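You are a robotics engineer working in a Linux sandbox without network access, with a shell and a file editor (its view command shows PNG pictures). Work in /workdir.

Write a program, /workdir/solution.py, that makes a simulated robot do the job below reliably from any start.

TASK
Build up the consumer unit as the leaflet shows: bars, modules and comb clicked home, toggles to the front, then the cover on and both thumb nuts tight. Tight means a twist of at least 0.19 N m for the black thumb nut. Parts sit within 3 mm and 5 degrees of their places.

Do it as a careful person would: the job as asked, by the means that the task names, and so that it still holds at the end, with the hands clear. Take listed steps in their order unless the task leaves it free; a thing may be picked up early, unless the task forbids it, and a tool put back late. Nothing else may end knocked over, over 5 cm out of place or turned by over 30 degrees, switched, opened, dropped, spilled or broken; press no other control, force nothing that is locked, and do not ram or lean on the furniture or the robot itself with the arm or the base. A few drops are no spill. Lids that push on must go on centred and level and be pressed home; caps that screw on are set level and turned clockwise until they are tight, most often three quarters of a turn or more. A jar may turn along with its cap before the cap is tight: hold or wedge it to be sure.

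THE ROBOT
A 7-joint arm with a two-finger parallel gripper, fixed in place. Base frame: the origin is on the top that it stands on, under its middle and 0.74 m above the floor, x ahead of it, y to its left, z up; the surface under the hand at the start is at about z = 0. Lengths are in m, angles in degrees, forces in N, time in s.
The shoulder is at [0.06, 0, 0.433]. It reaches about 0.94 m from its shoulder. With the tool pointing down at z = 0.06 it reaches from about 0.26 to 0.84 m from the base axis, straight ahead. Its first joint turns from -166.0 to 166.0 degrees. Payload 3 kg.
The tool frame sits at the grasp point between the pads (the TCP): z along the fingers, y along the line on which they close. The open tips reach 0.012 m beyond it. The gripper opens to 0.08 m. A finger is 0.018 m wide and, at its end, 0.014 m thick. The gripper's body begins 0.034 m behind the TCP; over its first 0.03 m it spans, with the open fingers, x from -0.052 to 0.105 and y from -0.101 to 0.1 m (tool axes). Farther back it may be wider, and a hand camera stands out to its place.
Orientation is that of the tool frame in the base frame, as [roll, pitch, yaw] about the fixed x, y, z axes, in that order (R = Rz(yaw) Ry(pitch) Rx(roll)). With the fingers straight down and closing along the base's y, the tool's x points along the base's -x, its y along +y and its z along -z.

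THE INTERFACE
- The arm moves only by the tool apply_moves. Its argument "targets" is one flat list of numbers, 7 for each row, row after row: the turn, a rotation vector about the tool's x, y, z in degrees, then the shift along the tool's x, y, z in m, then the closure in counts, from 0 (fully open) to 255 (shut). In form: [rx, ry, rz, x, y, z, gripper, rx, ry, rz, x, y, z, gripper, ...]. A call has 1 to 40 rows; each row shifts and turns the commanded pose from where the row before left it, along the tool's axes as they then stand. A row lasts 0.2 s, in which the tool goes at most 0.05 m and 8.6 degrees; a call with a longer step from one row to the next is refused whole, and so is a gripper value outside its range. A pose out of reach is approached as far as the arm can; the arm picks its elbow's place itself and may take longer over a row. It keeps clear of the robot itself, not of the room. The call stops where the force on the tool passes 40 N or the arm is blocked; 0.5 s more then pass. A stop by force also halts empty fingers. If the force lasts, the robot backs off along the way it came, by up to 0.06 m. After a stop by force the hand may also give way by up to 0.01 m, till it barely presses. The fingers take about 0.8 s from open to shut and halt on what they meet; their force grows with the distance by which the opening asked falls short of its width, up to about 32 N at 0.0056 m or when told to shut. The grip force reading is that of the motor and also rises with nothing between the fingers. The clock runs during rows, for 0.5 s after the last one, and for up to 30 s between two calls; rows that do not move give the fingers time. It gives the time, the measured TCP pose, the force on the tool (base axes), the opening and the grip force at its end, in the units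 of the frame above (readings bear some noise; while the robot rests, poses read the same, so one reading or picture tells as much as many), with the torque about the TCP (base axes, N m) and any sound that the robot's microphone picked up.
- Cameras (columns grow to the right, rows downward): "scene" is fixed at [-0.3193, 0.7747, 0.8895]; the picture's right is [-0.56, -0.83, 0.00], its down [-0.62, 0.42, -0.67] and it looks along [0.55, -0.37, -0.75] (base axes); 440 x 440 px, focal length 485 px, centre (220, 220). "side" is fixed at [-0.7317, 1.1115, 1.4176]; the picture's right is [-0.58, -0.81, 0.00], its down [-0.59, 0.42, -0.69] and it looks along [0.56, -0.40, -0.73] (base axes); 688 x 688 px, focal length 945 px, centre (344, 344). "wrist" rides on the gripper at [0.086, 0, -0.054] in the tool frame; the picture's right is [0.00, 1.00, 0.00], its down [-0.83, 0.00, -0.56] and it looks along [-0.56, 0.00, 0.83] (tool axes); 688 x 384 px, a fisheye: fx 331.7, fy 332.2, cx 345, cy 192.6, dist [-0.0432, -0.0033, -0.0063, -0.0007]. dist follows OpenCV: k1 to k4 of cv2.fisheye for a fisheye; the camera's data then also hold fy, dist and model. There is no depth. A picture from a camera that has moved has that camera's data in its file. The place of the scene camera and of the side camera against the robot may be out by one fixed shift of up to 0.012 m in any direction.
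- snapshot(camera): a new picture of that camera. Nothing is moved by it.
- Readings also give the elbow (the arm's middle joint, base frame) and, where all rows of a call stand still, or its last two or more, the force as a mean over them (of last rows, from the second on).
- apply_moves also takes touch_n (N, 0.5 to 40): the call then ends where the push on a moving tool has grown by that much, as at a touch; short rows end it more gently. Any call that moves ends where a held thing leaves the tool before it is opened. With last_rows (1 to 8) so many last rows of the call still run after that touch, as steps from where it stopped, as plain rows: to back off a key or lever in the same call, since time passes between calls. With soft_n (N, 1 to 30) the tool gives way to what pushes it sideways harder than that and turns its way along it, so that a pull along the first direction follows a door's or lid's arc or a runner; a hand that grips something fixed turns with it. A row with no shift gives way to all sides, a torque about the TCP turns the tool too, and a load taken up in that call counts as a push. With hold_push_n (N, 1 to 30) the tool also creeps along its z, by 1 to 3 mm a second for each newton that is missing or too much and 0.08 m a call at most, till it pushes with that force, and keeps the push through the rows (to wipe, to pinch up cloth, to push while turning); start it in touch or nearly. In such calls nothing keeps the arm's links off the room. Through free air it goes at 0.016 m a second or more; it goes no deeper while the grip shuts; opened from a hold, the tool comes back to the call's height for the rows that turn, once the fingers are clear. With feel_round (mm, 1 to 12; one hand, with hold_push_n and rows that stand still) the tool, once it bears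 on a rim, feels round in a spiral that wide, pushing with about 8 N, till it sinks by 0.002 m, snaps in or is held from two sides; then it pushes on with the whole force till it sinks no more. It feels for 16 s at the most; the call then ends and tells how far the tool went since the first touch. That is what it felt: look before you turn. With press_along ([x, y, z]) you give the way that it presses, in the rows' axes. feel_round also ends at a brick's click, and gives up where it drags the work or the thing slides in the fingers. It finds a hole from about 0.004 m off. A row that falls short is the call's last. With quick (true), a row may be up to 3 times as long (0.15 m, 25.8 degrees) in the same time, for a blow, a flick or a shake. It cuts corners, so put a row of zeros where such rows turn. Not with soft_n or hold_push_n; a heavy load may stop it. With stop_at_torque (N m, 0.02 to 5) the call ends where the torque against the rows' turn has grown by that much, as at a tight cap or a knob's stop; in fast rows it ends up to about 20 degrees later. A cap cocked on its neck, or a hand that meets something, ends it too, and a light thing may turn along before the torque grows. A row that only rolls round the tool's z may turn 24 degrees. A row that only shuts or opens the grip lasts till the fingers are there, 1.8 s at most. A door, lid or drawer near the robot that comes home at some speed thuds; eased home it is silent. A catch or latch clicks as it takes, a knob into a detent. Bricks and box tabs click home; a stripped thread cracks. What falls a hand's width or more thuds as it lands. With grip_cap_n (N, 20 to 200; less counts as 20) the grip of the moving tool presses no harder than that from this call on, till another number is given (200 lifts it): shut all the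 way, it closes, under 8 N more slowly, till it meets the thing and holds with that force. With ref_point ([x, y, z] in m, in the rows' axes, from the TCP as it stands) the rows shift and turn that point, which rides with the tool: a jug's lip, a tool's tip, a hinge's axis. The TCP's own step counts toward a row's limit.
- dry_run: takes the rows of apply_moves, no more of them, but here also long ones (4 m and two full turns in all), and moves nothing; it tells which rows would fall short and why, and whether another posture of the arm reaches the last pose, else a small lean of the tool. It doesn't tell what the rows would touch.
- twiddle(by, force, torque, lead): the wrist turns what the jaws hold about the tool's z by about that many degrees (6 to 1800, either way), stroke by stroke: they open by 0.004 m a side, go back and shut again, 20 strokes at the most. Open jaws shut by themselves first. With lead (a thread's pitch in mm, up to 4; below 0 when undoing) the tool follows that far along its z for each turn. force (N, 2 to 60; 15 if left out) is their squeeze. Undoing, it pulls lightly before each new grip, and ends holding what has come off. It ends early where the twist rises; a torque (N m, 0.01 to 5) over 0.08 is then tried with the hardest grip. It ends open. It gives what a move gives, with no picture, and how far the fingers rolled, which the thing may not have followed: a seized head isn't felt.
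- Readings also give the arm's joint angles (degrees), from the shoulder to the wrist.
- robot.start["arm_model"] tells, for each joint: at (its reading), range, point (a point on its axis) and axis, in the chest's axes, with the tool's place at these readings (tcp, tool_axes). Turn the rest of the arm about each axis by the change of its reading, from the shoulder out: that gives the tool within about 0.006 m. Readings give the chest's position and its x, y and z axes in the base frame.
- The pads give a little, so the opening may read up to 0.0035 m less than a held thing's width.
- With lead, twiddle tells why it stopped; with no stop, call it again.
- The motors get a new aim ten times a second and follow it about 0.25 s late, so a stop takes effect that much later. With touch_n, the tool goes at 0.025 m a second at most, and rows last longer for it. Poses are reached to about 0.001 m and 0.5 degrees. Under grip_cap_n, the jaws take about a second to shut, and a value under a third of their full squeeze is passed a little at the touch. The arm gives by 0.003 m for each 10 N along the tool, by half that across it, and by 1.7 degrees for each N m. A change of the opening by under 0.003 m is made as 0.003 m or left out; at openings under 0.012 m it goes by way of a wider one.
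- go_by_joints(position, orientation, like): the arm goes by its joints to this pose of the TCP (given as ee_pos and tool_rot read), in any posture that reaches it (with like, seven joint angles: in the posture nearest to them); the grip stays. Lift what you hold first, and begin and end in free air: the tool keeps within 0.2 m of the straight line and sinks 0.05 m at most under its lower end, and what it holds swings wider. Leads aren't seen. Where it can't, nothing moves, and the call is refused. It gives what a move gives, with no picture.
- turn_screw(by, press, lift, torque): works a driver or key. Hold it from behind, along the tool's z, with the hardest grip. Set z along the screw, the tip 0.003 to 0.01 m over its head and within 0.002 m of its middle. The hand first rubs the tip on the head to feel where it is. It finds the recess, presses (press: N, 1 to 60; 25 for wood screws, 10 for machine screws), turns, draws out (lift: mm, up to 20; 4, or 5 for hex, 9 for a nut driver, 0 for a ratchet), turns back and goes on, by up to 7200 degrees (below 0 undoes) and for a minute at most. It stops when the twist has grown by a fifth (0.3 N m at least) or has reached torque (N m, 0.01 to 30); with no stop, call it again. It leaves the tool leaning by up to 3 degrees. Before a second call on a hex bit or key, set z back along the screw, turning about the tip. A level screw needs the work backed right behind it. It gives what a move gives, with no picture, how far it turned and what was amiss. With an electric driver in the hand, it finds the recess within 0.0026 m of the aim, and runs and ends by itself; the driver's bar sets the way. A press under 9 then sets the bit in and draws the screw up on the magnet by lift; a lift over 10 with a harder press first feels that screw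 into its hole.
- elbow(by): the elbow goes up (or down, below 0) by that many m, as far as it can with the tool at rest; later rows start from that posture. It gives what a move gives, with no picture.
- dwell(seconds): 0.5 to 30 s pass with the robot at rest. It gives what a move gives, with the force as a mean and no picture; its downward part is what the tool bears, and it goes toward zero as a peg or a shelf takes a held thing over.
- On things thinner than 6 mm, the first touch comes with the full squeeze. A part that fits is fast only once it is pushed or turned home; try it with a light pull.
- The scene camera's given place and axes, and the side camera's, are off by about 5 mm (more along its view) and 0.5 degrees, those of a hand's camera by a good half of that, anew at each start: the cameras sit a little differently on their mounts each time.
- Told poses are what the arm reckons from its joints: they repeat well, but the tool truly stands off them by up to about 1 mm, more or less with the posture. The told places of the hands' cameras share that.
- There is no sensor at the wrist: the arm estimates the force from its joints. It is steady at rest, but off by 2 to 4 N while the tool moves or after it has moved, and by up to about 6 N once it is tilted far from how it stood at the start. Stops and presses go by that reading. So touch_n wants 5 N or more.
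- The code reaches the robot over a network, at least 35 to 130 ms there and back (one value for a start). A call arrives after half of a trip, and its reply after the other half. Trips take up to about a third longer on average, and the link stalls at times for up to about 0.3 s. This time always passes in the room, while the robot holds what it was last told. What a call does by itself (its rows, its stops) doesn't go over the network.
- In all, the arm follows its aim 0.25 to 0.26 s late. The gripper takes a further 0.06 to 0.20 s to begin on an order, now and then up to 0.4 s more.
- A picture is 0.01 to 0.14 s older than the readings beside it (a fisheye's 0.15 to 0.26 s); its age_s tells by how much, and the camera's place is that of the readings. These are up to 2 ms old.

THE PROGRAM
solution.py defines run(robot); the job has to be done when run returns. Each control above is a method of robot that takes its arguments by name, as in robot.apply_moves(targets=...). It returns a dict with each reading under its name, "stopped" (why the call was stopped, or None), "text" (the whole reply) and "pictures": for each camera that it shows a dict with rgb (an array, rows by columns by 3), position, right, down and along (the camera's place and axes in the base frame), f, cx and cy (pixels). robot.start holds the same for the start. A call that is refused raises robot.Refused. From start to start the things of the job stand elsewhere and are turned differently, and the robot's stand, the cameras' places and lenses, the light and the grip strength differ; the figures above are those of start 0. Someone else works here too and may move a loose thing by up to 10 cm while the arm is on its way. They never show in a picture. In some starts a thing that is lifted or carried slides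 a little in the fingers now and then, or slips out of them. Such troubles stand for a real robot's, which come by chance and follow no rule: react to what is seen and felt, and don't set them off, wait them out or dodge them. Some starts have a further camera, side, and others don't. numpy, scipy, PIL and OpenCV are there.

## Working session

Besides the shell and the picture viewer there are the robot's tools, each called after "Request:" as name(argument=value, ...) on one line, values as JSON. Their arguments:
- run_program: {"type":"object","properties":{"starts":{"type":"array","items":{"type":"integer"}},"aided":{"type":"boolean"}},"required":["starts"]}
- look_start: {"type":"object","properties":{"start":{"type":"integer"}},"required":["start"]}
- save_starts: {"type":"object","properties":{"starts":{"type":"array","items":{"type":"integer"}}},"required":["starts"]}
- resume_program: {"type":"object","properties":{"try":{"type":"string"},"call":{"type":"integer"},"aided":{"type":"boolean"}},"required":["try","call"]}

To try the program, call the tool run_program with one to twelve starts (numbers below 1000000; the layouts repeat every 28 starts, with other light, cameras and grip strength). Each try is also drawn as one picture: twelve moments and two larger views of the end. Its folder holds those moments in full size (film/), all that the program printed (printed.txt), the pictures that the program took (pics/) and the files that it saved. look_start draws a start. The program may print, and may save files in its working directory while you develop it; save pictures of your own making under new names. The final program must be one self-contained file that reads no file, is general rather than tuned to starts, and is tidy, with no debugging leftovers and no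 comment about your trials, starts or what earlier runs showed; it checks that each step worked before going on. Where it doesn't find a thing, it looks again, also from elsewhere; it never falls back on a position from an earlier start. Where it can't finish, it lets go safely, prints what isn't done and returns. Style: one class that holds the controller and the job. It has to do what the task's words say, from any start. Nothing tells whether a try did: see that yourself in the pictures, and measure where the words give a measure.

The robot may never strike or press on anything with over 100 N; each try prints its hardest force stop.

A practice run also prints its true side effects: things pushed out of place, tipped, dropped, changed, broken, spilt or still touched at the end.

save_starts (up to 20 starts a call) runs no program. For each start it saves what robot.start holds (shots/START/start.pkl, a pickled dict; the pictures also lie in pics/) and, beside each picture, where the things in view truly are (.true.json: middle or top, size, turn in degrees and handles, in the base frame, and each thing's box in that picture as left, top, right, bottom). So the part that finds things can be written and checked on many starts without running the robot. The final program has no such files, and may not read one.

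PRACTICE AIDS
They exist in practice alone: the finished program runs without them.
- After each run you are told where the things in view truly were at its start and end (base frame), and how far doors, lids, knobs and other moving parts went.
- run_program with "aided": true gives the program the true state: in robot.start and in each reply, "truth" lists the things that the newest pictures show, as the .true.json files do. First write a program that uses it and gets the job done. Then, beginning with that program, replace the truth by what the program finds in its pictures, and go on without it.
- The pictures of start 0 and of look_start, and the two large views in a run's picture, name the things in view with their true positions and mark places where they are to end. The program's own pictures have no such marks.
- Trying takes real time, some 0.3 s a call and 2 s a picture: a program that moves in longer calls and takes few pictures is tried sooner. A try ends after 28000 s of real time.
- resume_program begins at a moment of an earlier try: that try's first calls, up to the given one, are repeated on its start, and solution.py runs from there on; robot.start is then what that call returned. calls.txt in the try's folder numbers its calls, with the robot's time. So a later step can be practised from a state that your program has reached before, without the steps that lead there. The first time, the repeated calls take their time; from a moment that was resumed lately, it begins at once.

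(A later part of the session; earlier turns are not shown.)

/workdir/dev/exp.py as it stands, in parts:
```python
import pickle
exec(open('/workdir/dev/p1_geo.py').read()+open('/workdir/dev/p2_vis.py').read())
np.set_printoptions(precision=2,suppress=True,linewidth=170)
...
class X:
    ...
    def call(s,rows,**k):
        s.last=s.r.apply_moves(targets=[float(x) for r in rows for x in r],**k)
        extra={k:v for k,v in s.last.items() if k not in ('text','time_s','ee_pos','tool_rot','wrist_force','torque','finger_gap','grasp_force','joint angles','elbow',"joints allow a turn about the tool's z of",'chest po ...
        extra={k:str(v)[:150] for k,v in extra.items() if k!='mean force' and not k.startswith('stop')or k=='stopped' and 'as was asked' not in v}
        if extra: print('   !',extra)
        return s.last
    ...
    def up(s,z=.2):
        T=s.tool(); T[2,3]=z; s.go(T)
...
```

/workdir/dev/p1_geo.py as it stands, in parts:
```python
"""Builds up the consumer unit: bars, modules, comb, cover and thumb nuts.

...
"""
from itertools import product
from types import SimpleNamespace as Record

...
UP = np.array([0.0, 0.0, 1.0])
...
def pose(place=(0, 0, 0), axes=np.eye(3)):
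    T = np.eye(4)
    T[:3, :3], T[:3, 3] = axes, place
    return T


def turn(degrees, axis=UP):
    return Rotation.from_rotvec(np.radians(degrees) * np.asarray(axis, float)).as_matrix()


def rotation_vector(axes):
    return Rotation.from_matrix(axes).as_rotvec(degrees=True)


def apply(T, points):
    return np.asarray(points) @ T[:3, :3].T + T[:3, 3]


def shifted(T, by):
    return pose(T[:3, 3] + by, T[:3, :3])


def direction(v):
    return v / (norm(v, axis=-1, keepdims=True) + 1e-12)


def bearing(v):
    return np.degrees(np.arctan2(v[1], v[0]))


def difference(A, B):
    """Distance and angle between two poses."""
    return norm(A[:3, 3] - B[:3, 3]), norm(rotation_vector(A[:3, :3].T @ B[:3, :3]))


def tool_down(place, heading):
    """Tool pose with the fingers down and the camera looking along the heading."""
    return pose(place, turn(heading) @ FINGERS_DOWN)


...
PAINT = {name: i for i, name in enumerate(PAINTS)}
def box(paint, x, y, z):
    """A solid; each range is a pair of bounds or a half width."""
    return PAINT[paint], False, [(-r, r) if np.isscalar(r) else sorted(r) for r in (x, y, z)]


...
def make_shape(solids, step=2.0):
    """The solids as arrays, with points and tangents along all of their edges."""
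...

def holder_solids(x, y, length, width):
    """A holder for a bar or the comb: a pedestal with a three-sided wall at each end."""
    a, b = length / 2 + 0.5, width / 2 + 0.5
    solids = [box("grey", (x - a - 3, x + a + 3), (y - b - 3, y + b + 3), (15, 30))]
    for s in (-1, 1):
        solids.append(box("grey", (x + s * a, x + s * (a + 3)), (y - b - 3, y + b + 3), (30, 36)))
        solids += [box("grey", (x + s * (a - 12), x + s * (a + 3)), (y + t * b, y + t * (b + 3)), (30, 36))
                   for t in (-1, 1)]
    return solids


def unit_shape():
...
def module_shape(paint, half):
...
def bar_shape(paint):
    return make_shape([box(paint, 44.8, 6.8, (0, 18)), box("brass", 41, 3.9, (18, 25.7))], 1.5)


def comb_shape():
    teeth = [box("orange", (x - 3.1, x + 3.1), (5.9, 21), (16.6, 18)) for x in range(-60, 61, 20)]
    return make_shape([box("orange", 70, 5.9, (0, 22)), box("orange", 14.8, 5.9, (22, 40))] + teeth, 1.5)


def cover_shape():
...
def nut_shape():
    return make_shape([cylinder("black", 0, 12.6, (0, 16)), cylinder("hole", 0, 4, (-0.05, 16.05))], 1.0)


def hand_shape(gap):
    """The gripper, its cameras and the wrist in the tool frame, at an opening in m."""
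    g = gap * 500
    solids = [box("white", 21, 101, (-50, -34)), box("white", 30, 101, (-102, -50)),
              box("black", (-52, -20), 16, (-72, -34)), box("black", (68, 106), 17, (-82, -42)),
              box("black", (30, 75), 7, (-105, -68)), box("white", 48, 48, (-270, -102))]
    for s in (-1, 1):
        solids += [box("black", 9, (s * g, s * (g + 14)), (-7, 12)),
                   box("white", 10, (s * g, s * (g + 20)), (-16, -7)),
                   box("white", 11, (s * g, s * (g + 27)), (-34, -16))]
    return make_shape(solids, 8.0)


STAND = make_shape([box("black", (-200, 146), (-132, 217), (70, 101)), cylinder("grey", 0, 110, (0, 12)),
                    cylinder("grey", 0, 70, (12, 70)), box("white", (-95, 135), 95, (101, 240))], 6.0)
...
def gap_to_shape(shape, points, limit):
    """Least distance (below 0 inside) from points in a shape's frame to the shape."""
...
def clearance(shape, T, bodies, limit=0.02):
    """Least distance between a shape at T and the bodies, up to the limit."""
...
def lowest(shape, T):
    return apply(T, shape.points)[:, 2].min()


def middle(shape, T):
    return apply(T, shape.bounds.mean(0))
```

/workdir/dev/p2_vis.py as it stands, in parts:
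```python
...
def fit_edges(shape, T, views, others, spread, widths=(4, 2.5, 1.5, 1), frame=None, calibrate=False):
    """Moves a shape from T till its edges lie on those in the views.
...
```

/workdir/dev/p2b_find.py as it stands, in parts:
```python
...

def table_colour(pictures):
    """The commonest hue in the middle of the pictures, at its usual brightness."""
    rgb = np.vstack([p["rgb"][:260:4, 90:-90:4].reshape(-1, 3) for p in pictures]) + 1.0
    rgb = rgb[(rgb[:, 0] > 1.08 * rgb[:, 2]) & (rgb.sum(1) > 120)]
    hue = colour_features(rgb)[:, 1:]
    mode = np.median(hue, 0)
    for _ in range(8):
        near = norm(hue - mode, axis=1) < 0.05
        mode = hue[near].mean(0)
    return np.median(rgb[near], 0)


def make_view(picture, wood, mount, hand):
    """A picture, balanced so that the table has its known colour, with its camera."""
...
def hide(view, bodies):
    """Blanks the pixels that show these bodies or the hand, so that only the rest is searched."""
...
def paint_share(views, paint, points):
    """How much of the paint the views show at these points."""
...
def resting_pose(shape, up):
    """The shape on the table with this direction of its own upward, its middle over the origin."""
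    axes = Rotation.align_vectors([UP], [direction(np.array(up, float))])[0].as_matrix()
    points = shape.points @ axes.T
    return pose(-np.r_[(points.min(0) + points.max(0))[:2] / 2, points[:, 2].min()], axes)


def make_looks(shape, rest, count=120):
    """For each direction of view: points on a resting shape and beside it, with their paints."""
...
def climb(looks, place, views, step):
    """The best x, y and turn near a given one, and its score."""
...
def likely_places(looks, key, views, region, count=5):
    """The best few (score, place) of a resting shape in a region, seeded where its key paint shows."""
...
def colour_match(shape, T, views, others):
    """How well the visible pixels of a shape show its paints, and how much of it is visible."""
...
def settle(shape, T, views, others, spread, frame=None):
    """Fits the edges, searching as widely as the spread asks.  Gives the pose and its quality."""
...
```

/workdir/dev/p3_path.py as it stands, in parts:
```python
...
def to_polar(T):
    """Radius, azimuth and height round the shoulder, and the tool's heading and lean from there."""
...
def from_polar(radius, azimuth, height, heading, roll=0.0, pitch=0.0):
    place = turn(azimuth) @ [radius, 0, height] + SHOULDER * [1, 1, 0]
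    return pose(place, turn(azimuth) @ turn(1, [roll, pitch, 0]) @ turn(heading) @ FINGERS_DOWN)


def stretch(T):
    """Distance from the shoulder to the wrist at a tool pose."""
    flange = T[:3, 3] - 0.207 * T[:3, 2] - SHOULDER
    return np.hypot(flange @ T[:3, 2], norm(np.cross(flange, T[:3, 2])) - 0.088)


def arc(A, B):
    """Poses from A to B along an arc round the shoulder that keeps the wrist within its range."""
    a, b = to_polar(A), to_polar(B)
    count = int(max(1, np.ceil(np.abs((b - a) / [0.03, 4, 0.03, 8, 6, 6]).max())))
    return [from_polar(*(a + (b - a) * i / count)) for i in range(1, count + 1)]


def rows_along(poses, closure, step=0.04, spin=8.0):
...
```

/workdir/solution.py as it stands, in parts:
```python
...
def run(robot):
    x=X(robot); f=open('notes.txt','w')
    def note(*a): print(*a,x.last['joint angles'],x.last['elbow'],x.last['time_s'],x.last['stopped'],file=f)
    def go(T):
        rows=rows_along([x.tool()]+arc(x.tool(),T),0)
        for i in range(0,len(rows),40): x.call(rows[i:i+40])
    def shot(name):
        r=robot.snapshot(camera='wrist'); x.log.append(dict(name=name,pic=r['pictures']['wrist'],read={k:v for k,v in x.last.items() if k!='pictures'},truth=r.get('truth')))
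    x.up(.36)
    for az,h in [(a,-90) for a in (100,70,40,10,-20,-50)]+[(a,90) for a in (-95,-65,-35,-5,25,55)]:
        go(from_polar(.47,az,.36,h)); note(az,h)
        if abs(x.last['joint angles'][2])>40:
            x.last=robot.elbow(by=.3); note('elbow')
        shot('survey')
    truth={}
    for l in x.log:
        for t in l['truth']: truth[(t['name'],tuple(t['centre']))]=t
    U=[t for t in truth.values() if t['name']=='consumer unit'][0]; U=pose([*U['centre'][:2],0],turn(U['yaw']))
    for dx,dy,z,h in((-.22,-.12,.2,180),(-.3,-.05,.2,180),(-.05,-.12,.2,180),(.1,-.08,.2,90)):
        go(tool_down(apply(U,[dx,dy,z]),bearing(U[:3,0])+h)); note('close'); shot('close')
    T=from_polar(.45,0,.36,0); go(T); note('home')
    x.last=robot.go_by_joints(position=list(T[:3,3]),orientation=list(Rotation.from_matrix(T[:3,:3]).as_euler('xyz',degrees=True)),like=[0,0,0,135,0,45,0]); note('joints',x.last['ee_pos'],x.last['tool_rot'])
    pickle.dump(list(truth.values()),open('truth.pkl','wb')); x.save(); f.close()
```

```bash
cd /workdir; cat > dev/p4_kinds.py <<'E'
# ---------------------------------------------------------------- the parts and the leaflet's steps

X, Y = np.eye(3)[:2]


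def hold(point, axis, width, seats=-1, cost=0.0):
    """Tool poses in a part's frame, with the pads on a point (mm) and the tool leaning round the axis.

    Up to a lean of seats degrees, the part can be fitted with that grip."""
    grips = []
    for side, lean in product((1, -1), range(-180, 180, 5)):
        y, z = side * axis, turn(lean, axis) @ (Y if axis[2] else -UP)
        grips.append(Record(T=pose(np.divide(point, 1000) - 0.005 * z, np.c_[np.cross(y, z), y, z]),
                            width=width / 1000, seats=abs(lean) <= seats, cost=cost))
    return grips


def make_kind(shape, key, holds=(), ups=((0, UP),), turns=(0,), heading=180, hover=0.012, play=0.0005):
    """A kind of thing.

    key: the paint by which it is spotted.  ups: how it can rest, each with the number of regrips
    that stand it up.  turns: the turns that leave it looking the same.  heading: the hand's best
    heading in the unit.  hover: the height at which it is lined up.  play: how closely.
    """
    return Record(shape=shape, key=PAINT[key], grips=sum(holds, []), turns=turns, heading=heading,
                  hover=hover, play=play,
                  rests=[Record(rank=rank, T=resting_pose(shape, up)) for rank, up in ups])


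def module_kind(paint, half=8.6):
    holds = [hold((0, 0, 55), Y, 44.4, seats=0), hold((0, 0, 60), Y, 44.4, cost=0.3),
             hold((0, 0, 55), X, 2 * half, cost=0.5)]
    holds += [hold((0, y, 25), X, 2 * half, cost=1.0) for y in (-28, 0, 28)]
    return make_kind(module_shape(paint, half), paint, holds, hover=0.015, play=0.0007,
                     ups=[(0, UP), (1, X), (1, -X), (1, -Y), (1, Y)])


def bar_kind(paint):
    holds = [hold((0, 0, 11), Y, 13.6, seats=0)]
    holds += [hold((x, 0, 11), Y, 13.6, cost=0.5) for x in (-32, 32)]
    holds += [hold((x, 0, 12.8), UP, 25.7, cost=0.5) for x in (-32, 32)]
    return make_kind(bar_shape(paint), paint, holds, ups=[(0, UP), (1, X), (1, -X), (2, Y), (2, -Y)],
                     turns=(0, 180), hover=0.011)


KINDS = {
    "unit": make_kind(unit_shape(), "label"),
    "cover": make_kind(cover_shape(), "white", [hold((0, y, 53), Y, 10.5, seats=30) for y in (-55, 55)],
                       turns=(0, 180), hover=0.032),
    "leaflet": make_kind(make_shape([box("white", 210, (0, 3), (0, 297))], 6.0), "white",
                         ups=[(0, (0, -0.454, 0.891))]),
    "main isolator": module_kind("red", 18.6),
    "blue breaker": module_kind("blue"),
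    "yellow breaker": module_kind("yellow"),
    "green breaker": module_kind("green"),
    "trip module": module_kind("black", 18.6),
    "blank module": module_kind("grey"),
    "neutral bar": bar_kind("blue"),
    "earth bar": bar_kind("green"),
    "comb": make_kind(comb_shape(), "orange",
                      [hold((0, 0, 35), X, 29.6, seats=0), hold((0, 0, 32), Y, 11.8, cost=0.3)],
                      ups=[(0, UP), (1, Y), (1, (0, -0.74, 0.67)), (1, (0, -0.82, -0.57))],
                      heading=90, hover=0.011),
    "thumb nut": make_kind(nut_shape(), "black",
                           [hold((0, 0, 9), turn(a) @ X, 25, seats=0) for a in range(0, 180, 15)],
                           turns=range(0, 360, 15), hover=0.02),
}

# Each part with its place in the unit (mm): x to the right, y to the back.
STEPS = [("neutral bar", (-60, 60, 30.5)), ("earth bar", (60, 60, 30.5)),
         ("main isolator", (-90, 0, 25)), ("trip module", (-50, 0, 25)),
         ("blue breaker", (-20, 0, 25)), ("blue breaker", (0, 0, 25)), ("yellow breaker", (20, 0, 25)),
         ("green breaker", (40, 0, 25)), ("yellow breaker", (60, 0, 25)), ("green breaker", (80, 0, 25)),
         ("blank module", (100, 0, 25)), ("comb", (20, -54, 30.5)), ("cover", (0, 0, 30.5)),
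         ("thumb nut", (-150, 0, 74.8)), ("thumb nut", (150, 0, 74.8))]

TABLE = np.array([[-0.15, -0.8], [1.0, 0.95]])
SURVEY = [(a, -90) for a in (100, 70, 40, 10, -20, -50)] + [(a, 90) for a in (-95, -65, -35, -5, 25, 55)]
ROUND_THE_UNIT = [(-0.1, -0.03, 90), (0.1, -0.03, 90), (0.05, 0, 180), (-0.12, 0, 180), (0, 0, 260)]
TIGHT = 0.3


E
cat > dev/p5_job.py <<'E'
class Job:
    """Controls the arm and does the job.  A step that fails raises RuntimeError and is tried anew."""

    def __init__(self, robot):
        self.robot, self.reading, self.closure = robot, robot.start, 0
        self.wood, self.mount, self.overview = None, np.eye(4), []
        names = sorted(["unit", "leaflet"] + [name for name, _ in STEPS], key=list(KINDS).index)
        self.things = [Record(name=name, kind=KINDS[name], shape=KINDS[name].shape, rest=KINDS[name].rests[0],
                              T=None, in_hand=None) for name in names]
        self.unit, self.held, self.looks = self.things[0], None, {}

    # ------------------------------------------------------------ moving

    @property
    def tool(self):
        angles = Rotation.from_euler("xyz", self.reading["tool_rot"], degrees=True)
        return pose(self.reading["ee_pos"], angles.as_matrix())

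    @property
    def gap(self):
        return self.reading["finger_gap"]

    def send(self, rows, **options):
        """Runs the rows; tells whether all of them ran."""
        for i in range(0, len(rows), 40):
            self.reading = self.robot.apply_moves(targets=np.ravel(rows[i:i + 40]).tolist(), **options)
            self.check_hold()
            if self.reading["stopped"]:
                note("   stopped:", self.reading["stopped"][:70], self.reading["wrist_force"])  #DBG
                return False
        return True

    def still(self, count):
        return [[0] * 6 + [self.closure]] * count

    def check_hold(self):
        if self.held:
            self.held.T = self.tool @ self.held.in_hand
            if self.gap < self.held.width - 0.006:
                name, self.held = self.held.name, None
                raise RuntimeError(f"the {name} is no longer in the hand")

    def follow(self, poses, step=0.04, **options):
        self.send(rows_along([self.tool] + poses, self.closure, step) + self.still(2), **options)
        distance, angle = difference(self.tool, poses[-1])
        if distance > 0.005 or angle > 3:
            raise RuntimeError(f"the hand stopped {distance * 1000:.0f} mm and {angle:.0f} degrees short")

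    def set_gap(self, gap):
        self.closure = int(np.clip(255 * (1 - gap / 0.08), 0, 255))
        self.send(self.still(1))

    def bodies(self, *without):
        return [(STAND, np.eye(4))] + [(thing.shape, thing.T) for thing in self.things if thing.T is not None
                                       and not any(thing is other for other in without + (self.held,))]

    def load(self, gap=None):
        """What moves with the tool, as (shape, pose in the tool frame)."""
        hand = [(hand_shape(round(self.gap if gap is None else gap, 3)), np.eye(4))]
        return hand + [(self.held.shape, self.held.in_hand)] if self.held else hand

    def route(self, goal):
        """The lowest clear way to a pose."""
        start, load, bodies = self.tool, self.load(), self.bodies()
        needed = min(room(load, T, bodies, 0.015) for T in (start, goal)) - 0.002
        for extra in (None, 0.0, 0.07, 0.14, 0.22):
            if extra is None:
                if norm((goal - start)[:2, 3]) > 0.05 or difference(start, goal)[1] > 30:
                    continue
                poses = line(start, goal)
            else:
                a, b = (shifted(T, UP * max(0, 0.11 + extra - min(lowest(shape, T @ H) for shape, H in load)))
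                        for T in (start, goal))
                poses = line(start, a) + arc(a, b) + line(b, goal)
            if all(room(load, T, bodies, 0.015) >= needed for T in poses):
                return poses
        raise RuntimeError("there is no clear way for the hand")

    def move(self, goal):
        self.follow(self.route(goal))

    def can_follow(self, poses):
        poses = arc(self.tool, poses[0])[:-1:3] + poses
        rows = rows_along([self.tool] + poses, self.closure, 0.2, 45)
        reply = self.robot.dry_run(targets=np.ravel(rows[:40]).tolist())
        note("   dry:", reply["text"][:300].replace("\n", " | ")) if reply.get("would fall short") else 0  #DBG
        return not reply.get("would fall short")

    def straighten_arm(self):
        """Brings the elbow back up when it has drifted to the side."""
        if abs(self.reading["joint angles"][2]) > 60:
            _, azimuth, _, heading, _, _ = to_polar(self.tool)
            T = from_polar(0.42, np.clip(azimuth, -60, 60), 0.38, np.clip(heading, -60, 90))
            self.move(T)
            azimuth = bearing(T[:2, 3])
            self.reading = self.robot.go_by_joints(
                position=T[:3, 3].tolist(),
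                orientation=Rotation.from_matrix(T[:3, :3]).as_euler("xyz", degrees=True).tolist(),
                like=[azimuth, 0, 0, 135, 0, 45, -np.clip(heading, -60, 90)])
            note("straightened", self.reading["joint angles"])  #DBG

    # ------------------------------------------------------------ seeing

    def photograph(self):
        picture = self.robot.snapshot(camera="wrist")["pictures"]["wrist"]
        return picture, [(hand_shape(round(self.gap + 0.002, 3)), self.tool)]

    def look(self):
        picture, hand = self.photograph()
        return make_view(picture, self.wood, self.mount, hand)

    def survey(self):
        """Pictures of the whole table."""
        shots = []
        for azimuth, heading in SURVEY:
            self.move(from_polar(0.47, azimuth, 0.36, heading))
            shots.append(self.photograph())
        self.wood = table_colour([picture for picture, _ in shots])
        self.overview = [make_view(picture, self.wood, self.mount, hand) for picture, hand in shots]
        return self.overview

    def look_round(self, place):
        """Pictures of the table round a place, from three sides."""
        radius, azimuth = to_polar(pose(place))[:2]
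        views = []
        for heading in (-90, 0, 90) if radius > 0.35 else (-90, 90, 170):
            aim = place - 0.07 * turn(azimuth + heading) @ X
            reach, turned = to_polar(pose(aim))[:2]
            self.move(from_polar(np.clip(reach, 0.33, 0.62), turned, 0.31, heading))
            views.append(self.look())
        return views

    def search(self, thing, views, region, fallen=False):
        """The best match for a thing in a region of the table, as (merit, pose, rest)."""
        others, found = self.bodies(thing), []
        for view in views:
            hide(view, others)
        for rest in thing.kind.rests if fallen else [thing.rest]:
            key = id(thing.shape), id(rest)
            if key not in self.looks:
                self.looks[key] = make_looks(thing.shape, rest.T), thing.shape
            looks = self.looks[key][0]
            places = likely_places(looks, thing.kind.key, views, region, 3)
            if len(thing.kind.turns) == 1:
                places += [climb(looks, place + [0, 0, 180], views, 0.004) for _, place in places[:1]]
            if thing.T is not None and rest is thing.rest:
                known = thing.T @ inv(rest.T)
                places.append(climb(looks, np.r_[known[:2, 3], bearing(known[:2, 0])], views, 0.002))
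            found += [(score, pose([*place[:2], 0], turn(place[2])) @ rest.T, rest) for score, place in places]
        found.sort(key=lambda f: -f[0])
        fits, tried = [], []
        for score, T, rest in found:
            if score > 0.6 * found[0][0] and not any(alike(thing, T, other, 0.004, 8) for other in tried):
                tried.append(T)
                T, quality = settle(thing.shape, T, views, others, (5, 5, 0, 0, 0, 4))
                fits.append((quality * np.sqrt(score), T, rest))
        note("  search", thing.name, [(round(f[0], 2), flat(f[1])) for f in sorted(fits, key=lambda f: -f[0])[:3]])  #DBG
        return max(fits, key=lambda f: f[0])

    def locate(self, thing, views, reach=None, fallen=False):
        """Updates a thing's pose if the views show it, within reach of where it was or anywhere."""
        region = TABLE if reach is None else middle(thing.shape, thing.T)[:2] + [[-reach], [reach]]
        merit, T, rest = self.search(thing, views, region, fallen)
        if merit < SURE:
            return False
        thing.T, thing.rest = T, rest
        return True

    def find_again(self, thing):
        """Looks for a thing round its last place, then on the whole table."""
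        if thing.T is not None:
            if self.locate(thing, self.look_round(middle(thing.shape, thing.T)), 0.2, fallen=True):
                return
        if not self.locate(thing, self.survey(), fallen=True):
            thing.T = None
            raise RuntimeError(f"the {thing.name} is nowhere to be seen")

    def find_everything(self):
        """Finds the things, and learns from the unit how the camera sits on its mount."""
        views = self.survey()
        for thing in self.things[:3]:
            self.locate(thing, views)
        if self.unit.T is None:
            self.find_again(self.unit)
        close = []
        for x, y, heading in ROUND_THE_UNIT:
            T = self.unit.T @ tool_down([x, y, 0.16], heading)
            if within_reach(T) and room(self.load(), T, self.bodies()) > 0.015:
                self.move(T)
                close.append(self.look())
        self.unit.T, support = fit_edges(self.unit.shape, self.unit.T, close, self.bodies(self.unit),
                                         (10, 10, 0, 0, 0, 3), (7, 5, 3, 2, 1.5, 1, 0.8), calibrate=True)
        if support < 0.25:
            raise RuntimeError("the unit does not match its pictures")
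        self.mount = inv(close[0].told) @ close[0].T
        note("mount", six(self.mount), "unit", flat(self.unit.T), round(support, 2), len(close))  #DBG
        for view in self.overview:
            view.T, view.masks = view.told @ self.mount, {}
        for thing in self.things[1:]:
            thing.T = None
            self.locate(thing, self.overview + close)

    def review(self, thing):
        """Takes a close look at a thing and its neighbours; tells whether it is still there."""
        view = self.look()
        there = self.locate(thing, [view], 0.06)
        for other in self.things[1:]:
            if other is not thing and other.T is not None and other.kind.grips:
                if norm(middle(other.shape, other.T) - middle(thing.shape, thing.T)) < 0.15:
                    match, visible = colour_match(other.shape, other.T, [view], self.bodies(other))
                    if visible > 0.6 and match < 0.15:
                        note("  neighbour gone", other.name, round(match, 2), round(visible, 2))  #DBG
                        self.find_again(other)
        return there

    # ------------------------------------------------------------ planning

    def way_out(self, T, load, bodies):
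        """Clear ways from a pose among the things up into free air."""
        outward = direction(np.r_[T[:2, 3], 0])
        rise = max(0.06, 0.11 - T[2, 3])
        needed = min(0.002, room(load, T, bodies)) - 0.0005
        for first in ([0, 0, 0.02], -0.02 * T[:3, 2], [0.02, 0, 0.02], [0.04, 0, 0.003], [0.08, 0, 0.003]):
            for spread in (0.0, 0.5):
                near = shifted(T, first)
                far = shifted(near, (rise - first[2]) * (UP + spread * outward))
                top = shifted(far, 0.06 * UP + outward * max(0, 0.33 - norm(far[:2, 3])))
                way = [near, far, top]
                if all(map(within_reach, way)) and all(
                        room(load, P, bodies, 0.003) >= needed
                        for A, B in zip([T] + way, way) for P in line(A, B, 0.008)):
                    yield way

    def seat_for(self, thing, goal, grip):
        """The thing's pose in the unit that suits a grip best, with its cost, if the hand fits there."""
        options = []
        for angle in thing.kind.turns:
            seat = goal @ pose(axes=turn(angle))
            T = seat @ grip
            cost = 1 - np.cos(np.radians(bearing(-T[:2, 0]) - thing.kind.heading))
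            options.append((cost, seat))
        for cost, seat in sorted(options, key=lambda o: o[0]):
            T = self.unit.T @ seat @ grip
            if within_reach(T, 8) and within_reach(shifted(T, 0.1 * UP), 8):
                return cost, seat
        return np.inf, None

    def free_spots(self, thing):
        """Places with bare table round them, the nearest to the thing first."""
        size = norm(np.ptp(thing.shape.bounds, axis=0)[:2]) / 2
        spots = np.array([turn(a) @ X * r for a in range(-75, 90, 6) for r in (0.38, 0.44, 0.5, 0.56)])
        ring = np.array([turn(a) @ X * r * (size + 0.03) for a in range(0, 360, 30) for r in (0.4, 1)])
        for view in self.overview:
            view.open = view.colours
        bare = paint_share(self.overview, PAINT["wood"], spots[:, None] + ring).mean(1)
        bodies = self.bodies(thing)
        cost = norm(spots - middle(thing.shape, thing.T), axis=1) + 1 - np.minimum(bare, 0.7)
        for spot in spots[np.argsort(cost)]:
            if all(gap_to_shape(shape, apply(inv(T), [spot + 0.01 * UP]), 1.0) > size + 0.04 for shape, T in bodies):
                yield spot

    def stage_for(self, thing, grip, width, spots):
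        """A better pose on the table for a thing in this grip, with its rest."""
        load = [(hand_shape(round(width + 0.012, 3)), np.eye(4))]
        for rest in thing.kind.rests:
            T = rest.T @ grip
            if rest.rank >= max(thing.rest.rank, 1) or not can_grip(T) or lowest(load[0][0], T) < 0.001:
                continue
            for spot, angle in product(spots, (0, 45, -45, 90, -90, 135, -135, 180)):
                place = pose(spot, self.unit.T[:3, :3] @ turn(angle))
                if within_reach(place @ T, 15, 0.04) and room(load, place @ T, self.bodies(thing) , 0.01, False) >= 0.01:
                    return place @ rest.T, rest
        return None, None

    def plan(self, thing, goal):
        """How to take a thing: so that it can be fitted, or else so that it can be put down better."""
        options, others, spots = [], self.bodies(thing), None
        for grip in thing.kind.grips:
            T = thing.T @ grip.T
            if can_grip(T) and within_reach(T):
                rise = max(0, 0.002 - lowest(FINGERTIPS, T))
                T = shifted(T, rise * UP)
                cost, seat = self.seat_for(thing, goal, grip.T) if grip.seats else (np.inf, None)
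                _, _, _, heading, *lean = to_polar(T)
                cost = min(cost / 2, 5) + grip.cost + norm(lean) / 30 + abs(heading - 45) / 400 + 100 * rise
                cost += difference(T, self.tool)[1] / 1000 + 20 * max(0, stretch(T) - 0.69)
                if rise < 0.008:
                    options.append((cost, T, grip.width, seat))
        for cost, T, width, seat in sorted(options, key=lambda o: o[0]):
            for gap in (width + 0.016, width + 0.008):
                hand = self.load(gap)[:1]
                if room(hand, T, others, 0.003, False) >= 0.003 and room(hand, T, [(thing.shape, thing.T)]) > 0.001:
                    break
            else:
                continue
            in_hand, stage, rest = inv(T) @ thing.T, None, None
            if seat is None:
                spots = spots or list(islice(self.free_spots(thing), 6))
                stage, rest = self.stage_for(thing, inv(in_hand), width, spots)
                if stage is None:
                    continue
            way_up = next(self.way_out(T, self.load(width) + [(thing.shape, in_hand)], others), None)
            way_down = next(self.way_out(T, hand, others + [(thing.shape, thing.T)]), None)
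            if way_up and way_down and self.can_follow(way_down[::-1] + [T] + way_up):
                note("  plan", thing.name, round(cost, 2), to_polar(T).round(2), round(gap, 3), "seat" if stage is None else flat(stage))  #DBG
                return Record(T=T, gap=gap, width=width, seat=seat, stage=stage, rest=rest,
                              way_down=way_down[::-1], way_up=way_up)
        raise RuntimeError(f"the hand cannot get at the {thing.name}")

    # ------------------------------------------------------------ handling

    def take(self, thing, goal):
        """Picks a thing up, after a close look from over it."""
        plan, above = self.plan(thing, goal), None
        for _ in range(6):
            if above is None or not alike_poses(above, plan.way_down[1], 0.012, 16):
                self.closure = int(255 * (1 - plan.gap / 0.08))
                top, above = plan.way_down[:2]
                self.follow([above] if alike_poses(self.tool, above, 0.04, 30) else self.route(top) + [above])
                if not self.review(thing):
                    self.follow([top])
                    self.find_again(thing)
                    above = None
                plan = self.plan(thing, goal)
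            else:
                break
        else:
            raise RuntimeError(f"the {thing.name} does not stay in sight")
        self.set_gap(plan.gap)
        self.follow(plan.way_down[1:] + [plan.T], 0.015, touch_n=12)
        self.set_gap(0)
        if abs(self.gap - plan.width) > 0.004:
            raise RuntimeError(f"the fingers closed to {self.gap * 1000:.0f} mm on the {thing.name}")
        thing.in_hand, thing.width, self.held = inv(self.tool) @ thing.T, self.gap, thing
        thing.in_hand[1, 3] = (inv(plan.T) @ thing.T)[1, 3]
        self.follow(plan.way_up, 0.025)
        return plan

    def fit_in_hand(self, view, spread):
        thing = self.held
        thing.T, quality = settle(thing.shape, self.tool @ thing.in_hand, [view], self.bodies(), spread, self.tool)
        note("   in hand", six(inv(self.tool @ thing.in_hand) @ thing.T), round(quality, 2))  #DBG
        thing.in_hand = inv(self.tool) @ thing.T
        return quality

    def let_go(self, rise=0.05):
        thing, self.held = self.held, None
        self.set_gap(self.gap + 0.012)
        self.follow([shifted(self.tool, rise * UP)], 0.025)

    def put_down(self, plan):
        """Stands the held thing on the table, to be taken anew."""
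        thing = self.held
        self.move(shifted(plan.stage @ inv(thing.in_hand), 0.03 * UP))
        self.fit_in_hand(self.look(), (4, 0.5, 4, 1, 6, 1))
        T = plan.stage @ inv(thing.in_hand)
        self.follow([shifted(T, 0.01 * UP)], 0.015)
        self.send(rows_along([self.tool, shifted(T, -0.002 * UP)], self.closure, 0.002), touch_n=6)
        self.let_go()
        thing.T, thing.rest = plan.stage, plan.rest

    def fetch(self, thing, goal):
        """Takes a thing so that it can be fitted; gives its pose in the unit."""
        for _ in range(4):
            plan = self.take(thing, goal)
            if plan.seat is not None:
                return plan.seat
            self.put_down(plan)
        raise RuntimeError(f"no grip suits the {thing.name}")

    def unit_near(self, view, seat, part):
        """The unit's pose as this view shows it round a seat, free of the arm's own errors."""
        frame = pose(apply(self.unit.T, seat[:3, 3]))
        return fit_edges(self.unit.shape, self.unit.T, [view], self.bodies(self.unit) + part,
                         (1, 1, 0.7, 0.15, 0.15, 0.3), (2, 1.2, 0.8), frame)[0]

    def line_up(self, seat):
        """Brings the held thing over its seat; gives the seat's pose as last seen."""
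        thing, unit = self.held, self.unit
        self.move(unit.T @ shifted(seat, UP * (thing.kind.hover + 0.06)) @ inv(thing.in_hand))
        view = self.look()
        self.fit_in_hand(view, (4, 0.5, 4, 1, 6, 1))
        T, quality = settle(unit.shape, unit.T, [view], self.bodies(unit) + [(thing.shape, thing.T)], (3, 3, 0, 0, 0, 1))
        note("   unit", six(inv(unit.T) @ T), round(quality, 2))  #DBG
        unit.T = seen = T
        hover = shifted(seat, thing.kind.hover * UP)
        self.follow([seen @ hover @ inv(thing.in_hand)], 0.02)
        for _ in range(5):
            view = self.look()
            self.fit_in_hand(view, (2, 0.5, 2, 1, 3, 1))
            seen = self.unit_near(view, seat, [(thing.shape, thing.T)])
            error = inv(seen @ hover) @ thing.T
            foot = thing.shape.corners[thing.shape.corners[:, 2] < 0.001]
            miss = np.abs(apply(error, foot) - foot)[:, :2].max()
            note("   error", six(error), round(miss * 1000, 2), "unit", six(inv(unit.T) @ seen))  #DBG
            if miss < thing.kind.play:
                break
            self.follow([between(self.tool, seen @ hover @ inv(thing.in_hand), 0.7 if miss < 0.002 else 1)], 0.01)
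        return seen @ seat

    def lower(self, target, force):
        """Lowers the held thing till it touches; gives its height over the target."""
        height = (self.held.T - target)[2, 3]
        self.send(rows_along([self.tool, shifted(self.tool, -(height + 0.003) * UP)], self.closure, 0.002), touch_n=force)
        note("   lowered", six(inv(target) @ self.held.T), self.reading["wrist_force"], self.reading.get("heard"))  #DBG
        return (self.held.T - target)[2, 3]

    def clicked(self):
        return any(sound in str(self.reading.get("heard")) for sound in ("snap", "click"))

    def click_in(self, seat):
        """Presses the held thing home."""
        name = self.held.name
        for _ in range(3):
            target = self.line_up(seat)
            self.lower(target, 8)
            for push in (dict(hold_push_n=24), dict(hold_push_n=30), dict(hold_push_n=30, feel_round=2)):
                if not self.clicked():
                    self.send(self.still(8), **push)
                    note("   pressed", push, six(inv(target) @ self.held.T), self.reading["wrist_force"], self.reading.get("heard"))  #DBG
            if self.clicked():
                return self.let_go()
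            self.follow([shifted(self.tool, 0.03 * UP)], 0.01)
        raise RuntimeError(f"the {name} does not click home")

    def put_cover_on(self, seat):
        for _ in range(3):
            target = self.line_up(seat)
            if self.lower(target, 6) > 0.004:
                self.send(self.still(8), hold_push_n=10, feel_round=4)
                note("   felt", six(inv(target) @ self.held.T), self.reading["stopped"])  #DBG
            if self.lower(target, 8) < 0.004:
                return self.let_go()
            self.follow([shifted(self.tool, 0.04 * UP)], 0.01)
        raise RuntimeError("the cover does not go over its studs")

    def screw_on(self, seat):
        """Sets the held nut on its stud and turns it till the twist rises twice in a row."""
        nut = self.held
        target = self.line_up(seat)
        self.lower(target, 6)
        grip, self.held, stops = self.tool, None, 0
        for _ in range(12):
            self.reading = self.robot.twiddle(by=540, force=30, torque=TIGHT, lead=1.0)
            stopped = self.reading["stopped"] or ""
            note("   twiddle", stopped, self.reading["fingers rolled"], six(inv(grip) @ self.tool), self.gap)  #DBG
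            if "hold nothing" in stopped:
                break
            self.closure = int(255 * (1 - self.gap / 0.08))
            stops = stops + 1 if "torque" in stopped else 0
            if stops == 2:
                return self.follow([shifted(self.tool, 0.05 * UP)], 0.025)
            height = max(self.tool[2, 3], target[2, 3] + 0.016)
            self.follow([pose([*grip[:2, 3], height], grip[:3, :3])], 0.01)
        raise RuntimeError("the thumb nut does not get tight")

    def check_seated(self, thing, seat):
        """Makes sure that a part sits in its place; from then on it counts as a part of the unit."""
        view = self.look()
        seen = self.unit_near(view, seat, [(thing.shape, self.unit.T @ seat)])
        others = self.bodies(thing, self.unit) + [(self.unit.shape, seen)]
        thing.T, quality = settle(thing.shape, seen @ seat, [view], others, (3, 3, 3, 3, 3, 3))
        note("   seated", six(inv(seen @ seat) @ thing.T), round(quality, 2))  #DBG
        if quality < 0.25 or not alike(thing, thing.T, seen @ seat, 0.003, 5):
            raise RuntimeError(f"the {thing.name} does not sit in its place")
        self.unit.shape = joined(self.unit.shape, thing.shape, seat[:3, 3])
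        self.things = [other for other in self.things if other is not thing]

    # ------------------------------------------------------------ the job

    def back_off(self):
        """Gets the hand out of whatever it was doing, empty."""
        if self.held:
            raise RuntimeError("still holding")
        self.set_gap(min(0.08, self.gap + 0.012))
        self.follow([shifted(self.tool, UP * max(0, 0.16 - self.tool[2, 3]))], 0.02)

    def fit(self, name, place):
        goal = pose(np.divide(place, 1000))
        install = {"cover": self.put_cover_on, "thumb nut": self.screw_on}.get(name, self.click_in)
        alike_things = [thing for thing in self.things if thing.name == name]
        thing = min(alike_things, key=lambda t: np.inf if t.T is None else abs(stretch(tool_down(t.T[:3, 3], 0)) - 0.5))
        for attempt in range(5):
            note("==", name, place, attempt, self.reading["time_s"], self.reading["joint angles"]); checkpoint(self)  #DBG
            try:
                self.straighten_arm()
                if attempt or thing.T is None:
                    self.find_again(thing)
                seat = self.fetch(thing, goal)
                install(seat)
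                return self.check_seated(thing, seat)
            except RuntimeError as trouble:
                print(f"Setback: {trouble}.")
                note("SETBACK", trouble)  #DBG
                self.back_off()
        raise RuntimeError(f"the {name} could not be fitted")

    def run(self):
        steps = list(STEPS)
        try:
            self.find_everything()
            while steps:
                self.fit(*steps[0])
                steps.pop(0)
        except (RuntimeError, self.robot.Refused) as trouble:
            print(f"Stopped: {trouble}. Not fitted: {', '.join(name for name, _ in steps)}.")
            note("STOPPED", trouble)  #DBG
        else:
            print("The consumer unit is built up.")
        self.follow([shifted(self.tool, UP * max(0, 0.3 - self.tool[2, 3]))])


def run(robot):
    Job(robot).run()
E
cat >> dev/p3_path.py <<'E'


def between(A, B, share):
    rotation = rotation_vector(A[:3, :3].T @ B[:3, :3])
    return pose(A[:3, 3] + share * (B - A)[:3, 3], A[:3, :3] @ turn(share, rotation))


def line(A, B, step=0.03):
    distance, angle = difference(A, B)
    count = int(np.ceil(max(distance / step, angle / 8) - 1e-6))
    return [between(A, B, i / count) for i in range(1, count + 1)] or [B]


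def within_reach(T, spare_turn=0, spare_stretch=0.0):
    return (0.19 + spare_stretch < stretch(T) < 0.715 - spare_stretch
            and -115 + spare_turn < to_polar(T)[3] < 205 - spare_turn)


def can_grip(T):
    """Whether the fingers point downward enough and close along the table."""
    return abs(T[2, 1]) < 0.25 and T[2, 2] < -0.35


def room(load, T, bodies, limit=0.02, table=True):
    """Least distance from what the tool carries at T to the bodies and the table, up to the limit."""
    for shape, H in load:
        limit = min(limit, lowest(shape, T @ H)) if table else limit
        limit = clearance(shape, T @ H, bodies, limit) if limit >= 0 else limit
    return limit


def alike_poses(A, B, distance, angle):
    return (np.array(difference(A, B)) < (distance, angle)).all()


def alike(thing, A, B, distance, angle):
    return any(alike_poses(A @ pose(axes=turn(a)), B, distance, angle + 8 * (len(thing.kind.turns) > 2))
               for a in thing.kind.turns)


E
python3 - <<'E'
import re
p='/workdir/dev/p1_geo.py'; s=open(p).read()
s=s.replace("from itertools import product\n","from functools import lru_cache\nfrom itertools import islice, product\n")
s=s.replace("def hand_shape(gap):","@lru_cache(maxsize=None)\ndef hand_shape(gap):")
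s=s.replace('''def holder_solids(''','''def joined(shape, part, offset):
    """One shape of two, the second shifted by the offset."""
    moved = {name: getattr(part, name) + offset for name in ("lo", "hi", "bounds", "points", "corners")}
    whole = Record(**{name: np.concatenate([array, moved.get(name, getattr(part, name))])
                      for name, array in vars(shape).items()})
    whole.bounds = np.array([whole.lo.min(0), whole.hi.max(0)])
    return whole


def holder_solids(''')
s=s.replace('''STAND = make_shape''','''FINGERTIPS = make_shape([box("black", 9, 14, (-7, 12))], 4.0)
STAND = make_shape''')
open(p,'w').write(s)
p='/workdir/dev/p4_kinds.py'; s=open(p).read()
s=s.replace("TIGHT = 0.3\n","SURE = 0.15\nTIGHT = 0.3\n")
open(p,'w').write(s)
E
cat > dev/dbg.py <<'E'


# ---- development harness
import pickle, time, traceback, os
np.set_printoptions(precision=2, suppress=True, linewidth=170)
_notes = []
def note(*a):
    _notes.append(' '.join(str(x) for x in a))
    if os.environ.get('ECHO'): print(_notes[-1])
def six(T): return np.r_[T[:3, 3] * 1e3, rotation_vector(T[:3, :3])].round(2)
def flat(T): return (int(round(T[0, 3] * 1e3)), int(round(T[1, 3] * 1e3)), int(round(T[2, 3] * 1e3)), int(round(bearing(T[:2, 0]))))
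_states = []
def checkpoint(job):
    _states.append(dict(call=len(job.robot.log), mount=job.mount, wood=job.wood, closure=job.closure,
        things=[(t.name, None if t.T is None else t.T.copy(), [r is t.rest for r in t.kind.rests].index(True)) for t in job.things]))
    note('   call', len(job.robot.log), 'cpu', round(time.process_time()))
class Proxy:
    def __init__(s, robot): s._r = robot; s.start = robot.start; s.Refused = robot.Refused; s.log = []
    def __getattr__(s, name):
        def f(**k):
            try: r = getattr(s._r, name)(**k)
            except s.Refused as e:
                s.log.append((name, k, e.args)); note('REFUSED', name, e); raise
            s.log.append((name, k, r))
            if name == 'snapshot': note('   [pic', sum(n == 'snapshot' for n, _, _ in s.log) - 1, ']')
            elif r.get('heard'): note('   heard', r['heard'])
            return r
        return f
def run(robot):
    p = Proxy(robot)
    try: Job(p).run()
    except Exception:
        note(traceback.format_exc()); print(traceback.format_exc()[-600:])
    finally:
        if not os.environ.get('ECHO'):
            open('notes.txt', 'w').write('\n'.join(_notes) + '\n')
            pickle.dump(dict(start=robot.start, log=p.log, states=_states), open('rec.pkl', 'wb'))
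            print('time', p.log[-1][2].get('time_s') if isinstance(p.log[-1][2], dict) else None, 'calls', len(p.log), 'cpu', round(time.process_time()))
E
cat > dev/build.py <<'E'
import sys,re
D='/workdir/dev/'
parts=[open(D+f).read().strip('\n') for f in ('p1_geo.py','p2_vis.py','p2b_find.py','p3_path.py','p4_kinds.py','p5_job.py')]
src='\n\n\n'.join(parts)+'\n'
dev=src+open(D+'dbg.py').read()
open(D+'devsol.py','w').write(dev)
if 'final' in sys.argv: dev=''.join(l for l in src.splitlines(True) if '#DBG' not in l)
open('/workdir/solution.py','w').write(dev)
compile(dev,'s','exec'); print(len(dev.splitlines()),'lines')
E
python3 dev/build.py; time python3 -c "import solution"
```

```text
1304 lines
real	0m1.866s
user	0m1.763s
sys	0m0.238s
```

Request:
run_program(starts=[12], aided=true)

```text
start 12: the program ran to its end; ended at 333 s after 150 calls; force stops 0; side effects: none; picture: runs/016_start12/film.png
truly, at the start (base frame, m): consumer unit middle [0.466, -0.059, 0.045], turned -134.0 degrees; white front cover middle [0.232, -0.355, 0.031], turned -35.0 degrees; main isolator middle [0.693, 0.062, 0.037], turned -153.0 degrees; trip module middle [0.749, 0.131, 0.037], turned -129.0 degrees; blue breaker middle [0.597, 0.146, 0.037], turned -152.0 degrees; blue breaker middle [0.487, 0.288, 0.037], turned -160.0 degrees; yellow breaker middle [0.576, 0.23, 0.037], turned -135.0 degrees; green breaker middle [0.606, 0.29, 0.037], turned -166.0 degrees; yellow breaker middle [0.518, 0.35, 0.037], turned -133.0 degrees; green breaker middle [0.676, 0.214, 0.037], turned -116.0 degrees; blank module middle [0.677, 0.341, 0.033], turned -150.0 degrees; blue neutral bar middle [0.349, 0.188, 0.013], turned -112.0 degrees; green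 earth bar middle [0.396, 0.069, 0.013], turned -147.0 degrees; orange busbar comb middle [0.241, 0.076, 0.02], turned -134.0 degrees; black thumb nut middle [0.216, -0.117, 0.008], turned -125.0 degrees; black thumb nut middle [0.351, -0.279, 0.008], turned -132.0 degrees
truly, at the end (base frame, m): consumer unit middle [0.466, -0.059, 0.045], turned -134.0 degrees; white front cover middle [0.232, -0.355, 0.031], turned -35.0 degrees; main isolator middle [0.693, 0.062, 0.037], turned -153.0 degrees; trip module middle [0.749, 0.131, 0.037], turned -129.0 degrees; blue breaker middle [0.597, 0.146, 0.037], turned -152.0 degrees; blue breaker middle [0.487, 0.288, 0.037], turned -160.0 degrees; yellow breaker middle [0.576, 0.23, 0.037], turned -135.0 degrees; green breaker middle [0.606, 0.29, 0.037], turned -166.0 degrees; yellow breaker middle [0.518, 0.35, 0.037], turned -133.0 degrees; green breaker middle [0.676, 0.214, 0.037], turned -116.0 degrees; blank module middle [0.677, 0.341, 0.033], turned -150.0 degrees; blue neutral bar middle [0.551, -0.058, 0.043], turned -134.0 degrees; green earth bar middle [0.396, 0.069, 0.013], turned -147.0 degrees; orange busbar comb middle [0.241, 0.076, 0.02], turned -134.0 degrees; black thumb nut middle [0.216, -0.117, 0.008], turned -125.0 degrees; black thumb nut middle [0.351, -0.279, 0.008], turned -132.0 degrees
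Setback: the hand stopped 8 mm and 0 degrees short.
Setback: the hand stopped 5 mm and 1 degrees short.
Setback: the neutral bar is nowhere to be seen.
Setback: the neutral bar is nowhere to be seen.
Setback: the neutral bar is nowhere to be seen.
Stopped: the neutral bar could not be fitted. Not fitted: neutral bar, earth bar, main isolator, trip module, blue breaker, blue breaker, yellow breaker, green breaker, yellow breaker, green breaker, blank module, comb, cover, thumb nut, thumb nut.
time 333.2 calls 150 cpu 65
```

```bash
cd /workdir; cut -c1-220 runs/016_start12/notes.txt | grep -v '\[pic' | head -80
```

```text
  search unit [(np.float64(0.5), (466, -60, 0, -135)), (np.float64(0.41), (467, -60, 0, 45))]
  search cover [(np.float64(0.68), (231, -355, 0, 145)), (np.float64(0.64), (231, -355, 0, -35))]
  search leaflet [(np.float64(0.25), (654, -345, 1, 45)), (np.float64(0.24), (623, -166, 1, -148)), (np.float64(0.23), (596, -222, 1, -126))]
mount [ 0.38  0.85 -0.98  0.24  0.14 -0.06] unit (467, -59, 0, -134) 0.64 5
  search cover [(np.float64(0.77), (232, -355, 0, -35)), (np.float64(0.74), (232, -355, 0, 145))]
  search leaflet [(np.float64(0.47), (586, -191, 1, -136)), (np.float64(0.38), (519, -255, 1, -136)), (np.float64(0.35), (648, -132, 1, -136))]
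  search main isolator [(np.float64(0.53), (693, 62, 0, -153)), (np.float64(0.51), (693, 62, 0, -152)), (np.float64(0.48), (693, 62, 0, -153))]
  search blue breaker [(np.float64(0.61), (597, 146, 0, -152)), (np.float64(0.53), (486, 288, 0, -159)), (np.float64(0.4), (597, 146, 0, 28))]
  search blue breaker [(np.float64(0.53), (486, 288, 0, -159)), (np.float64(0.32), (487, 288, 0, 21)), (np.float64(0.23), (494, 266, 0, 16))]
  search yellow breaker [(np.float64(0.47), (577, 230, 0, -135)), (np.float64(0.41), (518, 350, 0, -134)), (np.float64(0.3), (577, 230, 0, 45))]
  search yellow breaker [(np.float64(0.41), (518, 350, 0, -134)), (np.float64(0.26), (518, 350, 0, 46)), (np.float64(0.18), (535, 333, 0, 43))]
  search green breaker [(np.float64(0.56), (675, 214, 0, -115)), (np.float64(0.48), (606, 291, 0, -166)), (np.float64(0.34), (675, 214, 0, 65))]
  search green breaker [(np.float64(0.48), (606, 291, 0, -166)), (np.float64(0.44), (606, 291, 0, -165)), (np.float64(0.3), (606, 290, 0, 14))]
  search trip module [(np.float64(0.61), (748, 132, 0, -129)), (np.float64(0.51), (748, 131, 0, 50)), (np.float64(0.51), (748, 131, 0, 50))]
  search blank module [(np.float64(0.66), (676, 342, 0, -150)), (np.float64(0.57), (677, 342, 0, 31)), (np.float64(0.41), (476, -374, 0, -136))]
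  search neutral bar [(np.float64(0.42), (348, 188, 0, -111))]
  search earth bar [(np.float64(0.41), (396, 69, 0, 34)), (np.float64(0.05), (541, -293, 0, -51))]
  search comb [(np.float64(0.55), (236, 80, 0, -134)), (np.float64(0.48), (236, 80, 0, 46))]
  search thumb nut [(np.float64(0.44), (352, -279, 0, -72)), (np.float64(0.42), (217, -117, 0, 156))]
  search thumb nut [(np.float64(0.42), (217, -117, 0, 156))]
== neutral bar (-60, 60, 30.5) 0 71.6 [18.9, 14.9, -22.7, 152.2, 22.1, 15.3, -150.0]
   call 34 cpu 37
  plan neutral bar 0.08 [ 0.34 33.11  0.02 35.5  -0.    0.  ] 0.03 seat
  search neutral bar [(np.float64(0.39), (348, 189, 0, -112)), (np.float64(0.27), (354, 204, 0, -112)), (np.float64(0.19), (331, 145, 0, 69))]
  plan neutral bar 0.03 [ 0.34 33.19  0.02 35.08 -0.    0.  ] 0.03 seat
   in hand [-0.06 -0.31  0.84  0.3   0.56  0.4 ] 0.6
   unit [ 0.18  0.07 -0.    0.   -0.    0.15] 0.69
   in hand [ 0.38 -0.02  0.52 -0.13 -0.16 -0.19] 0.59
   error [-0.14  0.43  0.99  0.23 -0.03 -0.44] 0.77 unit [-0.05 -0.28 -0.21  0.04  0.03  0.02]
   in hand [ 0.02  0.14 -0.2  -0.18  0.1   0.01] 0.59
   error [-0.22  0.2  -0.31 -0.35 -0.26  0.17] 0.33 unit [-0.03 -0.15 -0.42  0.04  0.05  0.02]
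   stopped: stopped in row 7: the force on the tool changed by as much as was aske [-0.6, -0.3, 3.0]
   lowered [ 0.05  0.33  2.59 -0.35 -0.16  0.17] [-0.6, -0.3, 3.0] None
   heard snap
   pressed {'hold_push_n': 24} [ 0.27 -0.19  0.99 -0.15  0.05  0.07] [-8.5, 1.3, 23.5] snap
SETBACK the hand stopped 8 mm and 0 degrees short
== neutral bar (-60, 60, 30.5) 1 130.7 [33.3, 27.7, -35.5, 135.0, 36.1, 27.1, -78.1]
   call 54 cpu 38
  search neutral bar [(np.float64(0.11), (532, -77, 45, 100)), (np.float64(0.1), (527, -68, 45, -70)), (np.float64(0.08), (571, -61, 0, -126))]
SETBACK the hand stopped 5 mm and 1 degrees short
== neutral bar (-60, 60, 30.5) 2 157.0 [123.2, -9.4, -22.9, 139.0, -4.7, 49.3, 93.8]
   call 63 cpu 42
  search neutral bar [(np.float64(0.11), (529, -56, 45, 84)), (np.float64(0.11), (516, -72, 45, 90)), (np.float64(0.11), (517, -84, 45, -3))]
  search neutral bar [(np.float64(0.08), (544, -70, 7, -134)), (np.float64(0.07), (572, -57, 0, -133)), (np.float64(0.07), (557, -72, 0, 43))]
SETBACK the neutral bar is nowhere to be seen
== neutral bar (-60, 60, 30.5) 3 226.5 [138.4, -42.2, -77.6, 135.5, -46.7, 65.0, -55.7]
   call 95 cpu 52
straightened [55.9, -18.3, -0.8, 146.4, -0.6, 52.0, -89.6]
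  search neutral bar [(np.float64(0.09), (565, -48, 7, -134)), (np.float64(0.08), (528, -60, 45, -51)), (np.float64(0.08), (580, -20, 45, 131))]
SETBACK the neutral bar is nowhere to be seen
== neutral bar (-60, 60, 30.5) 4 281.5 [62.1, -7.9, -7.1, 138.9, -1.1, 49.2, -89.4]
   call 123 cpu 59
  search neutral bar [(np.float64(0.07), (555, -75, 0, -135)), (np.float64(0.07), (578, -18, 45, 131)), (np.float64(0.07), (537, -59, 45, 60))]
SETBACK the neutral bar is nowhere to be seen
STOPPED the neutral bar could not be fitted
```

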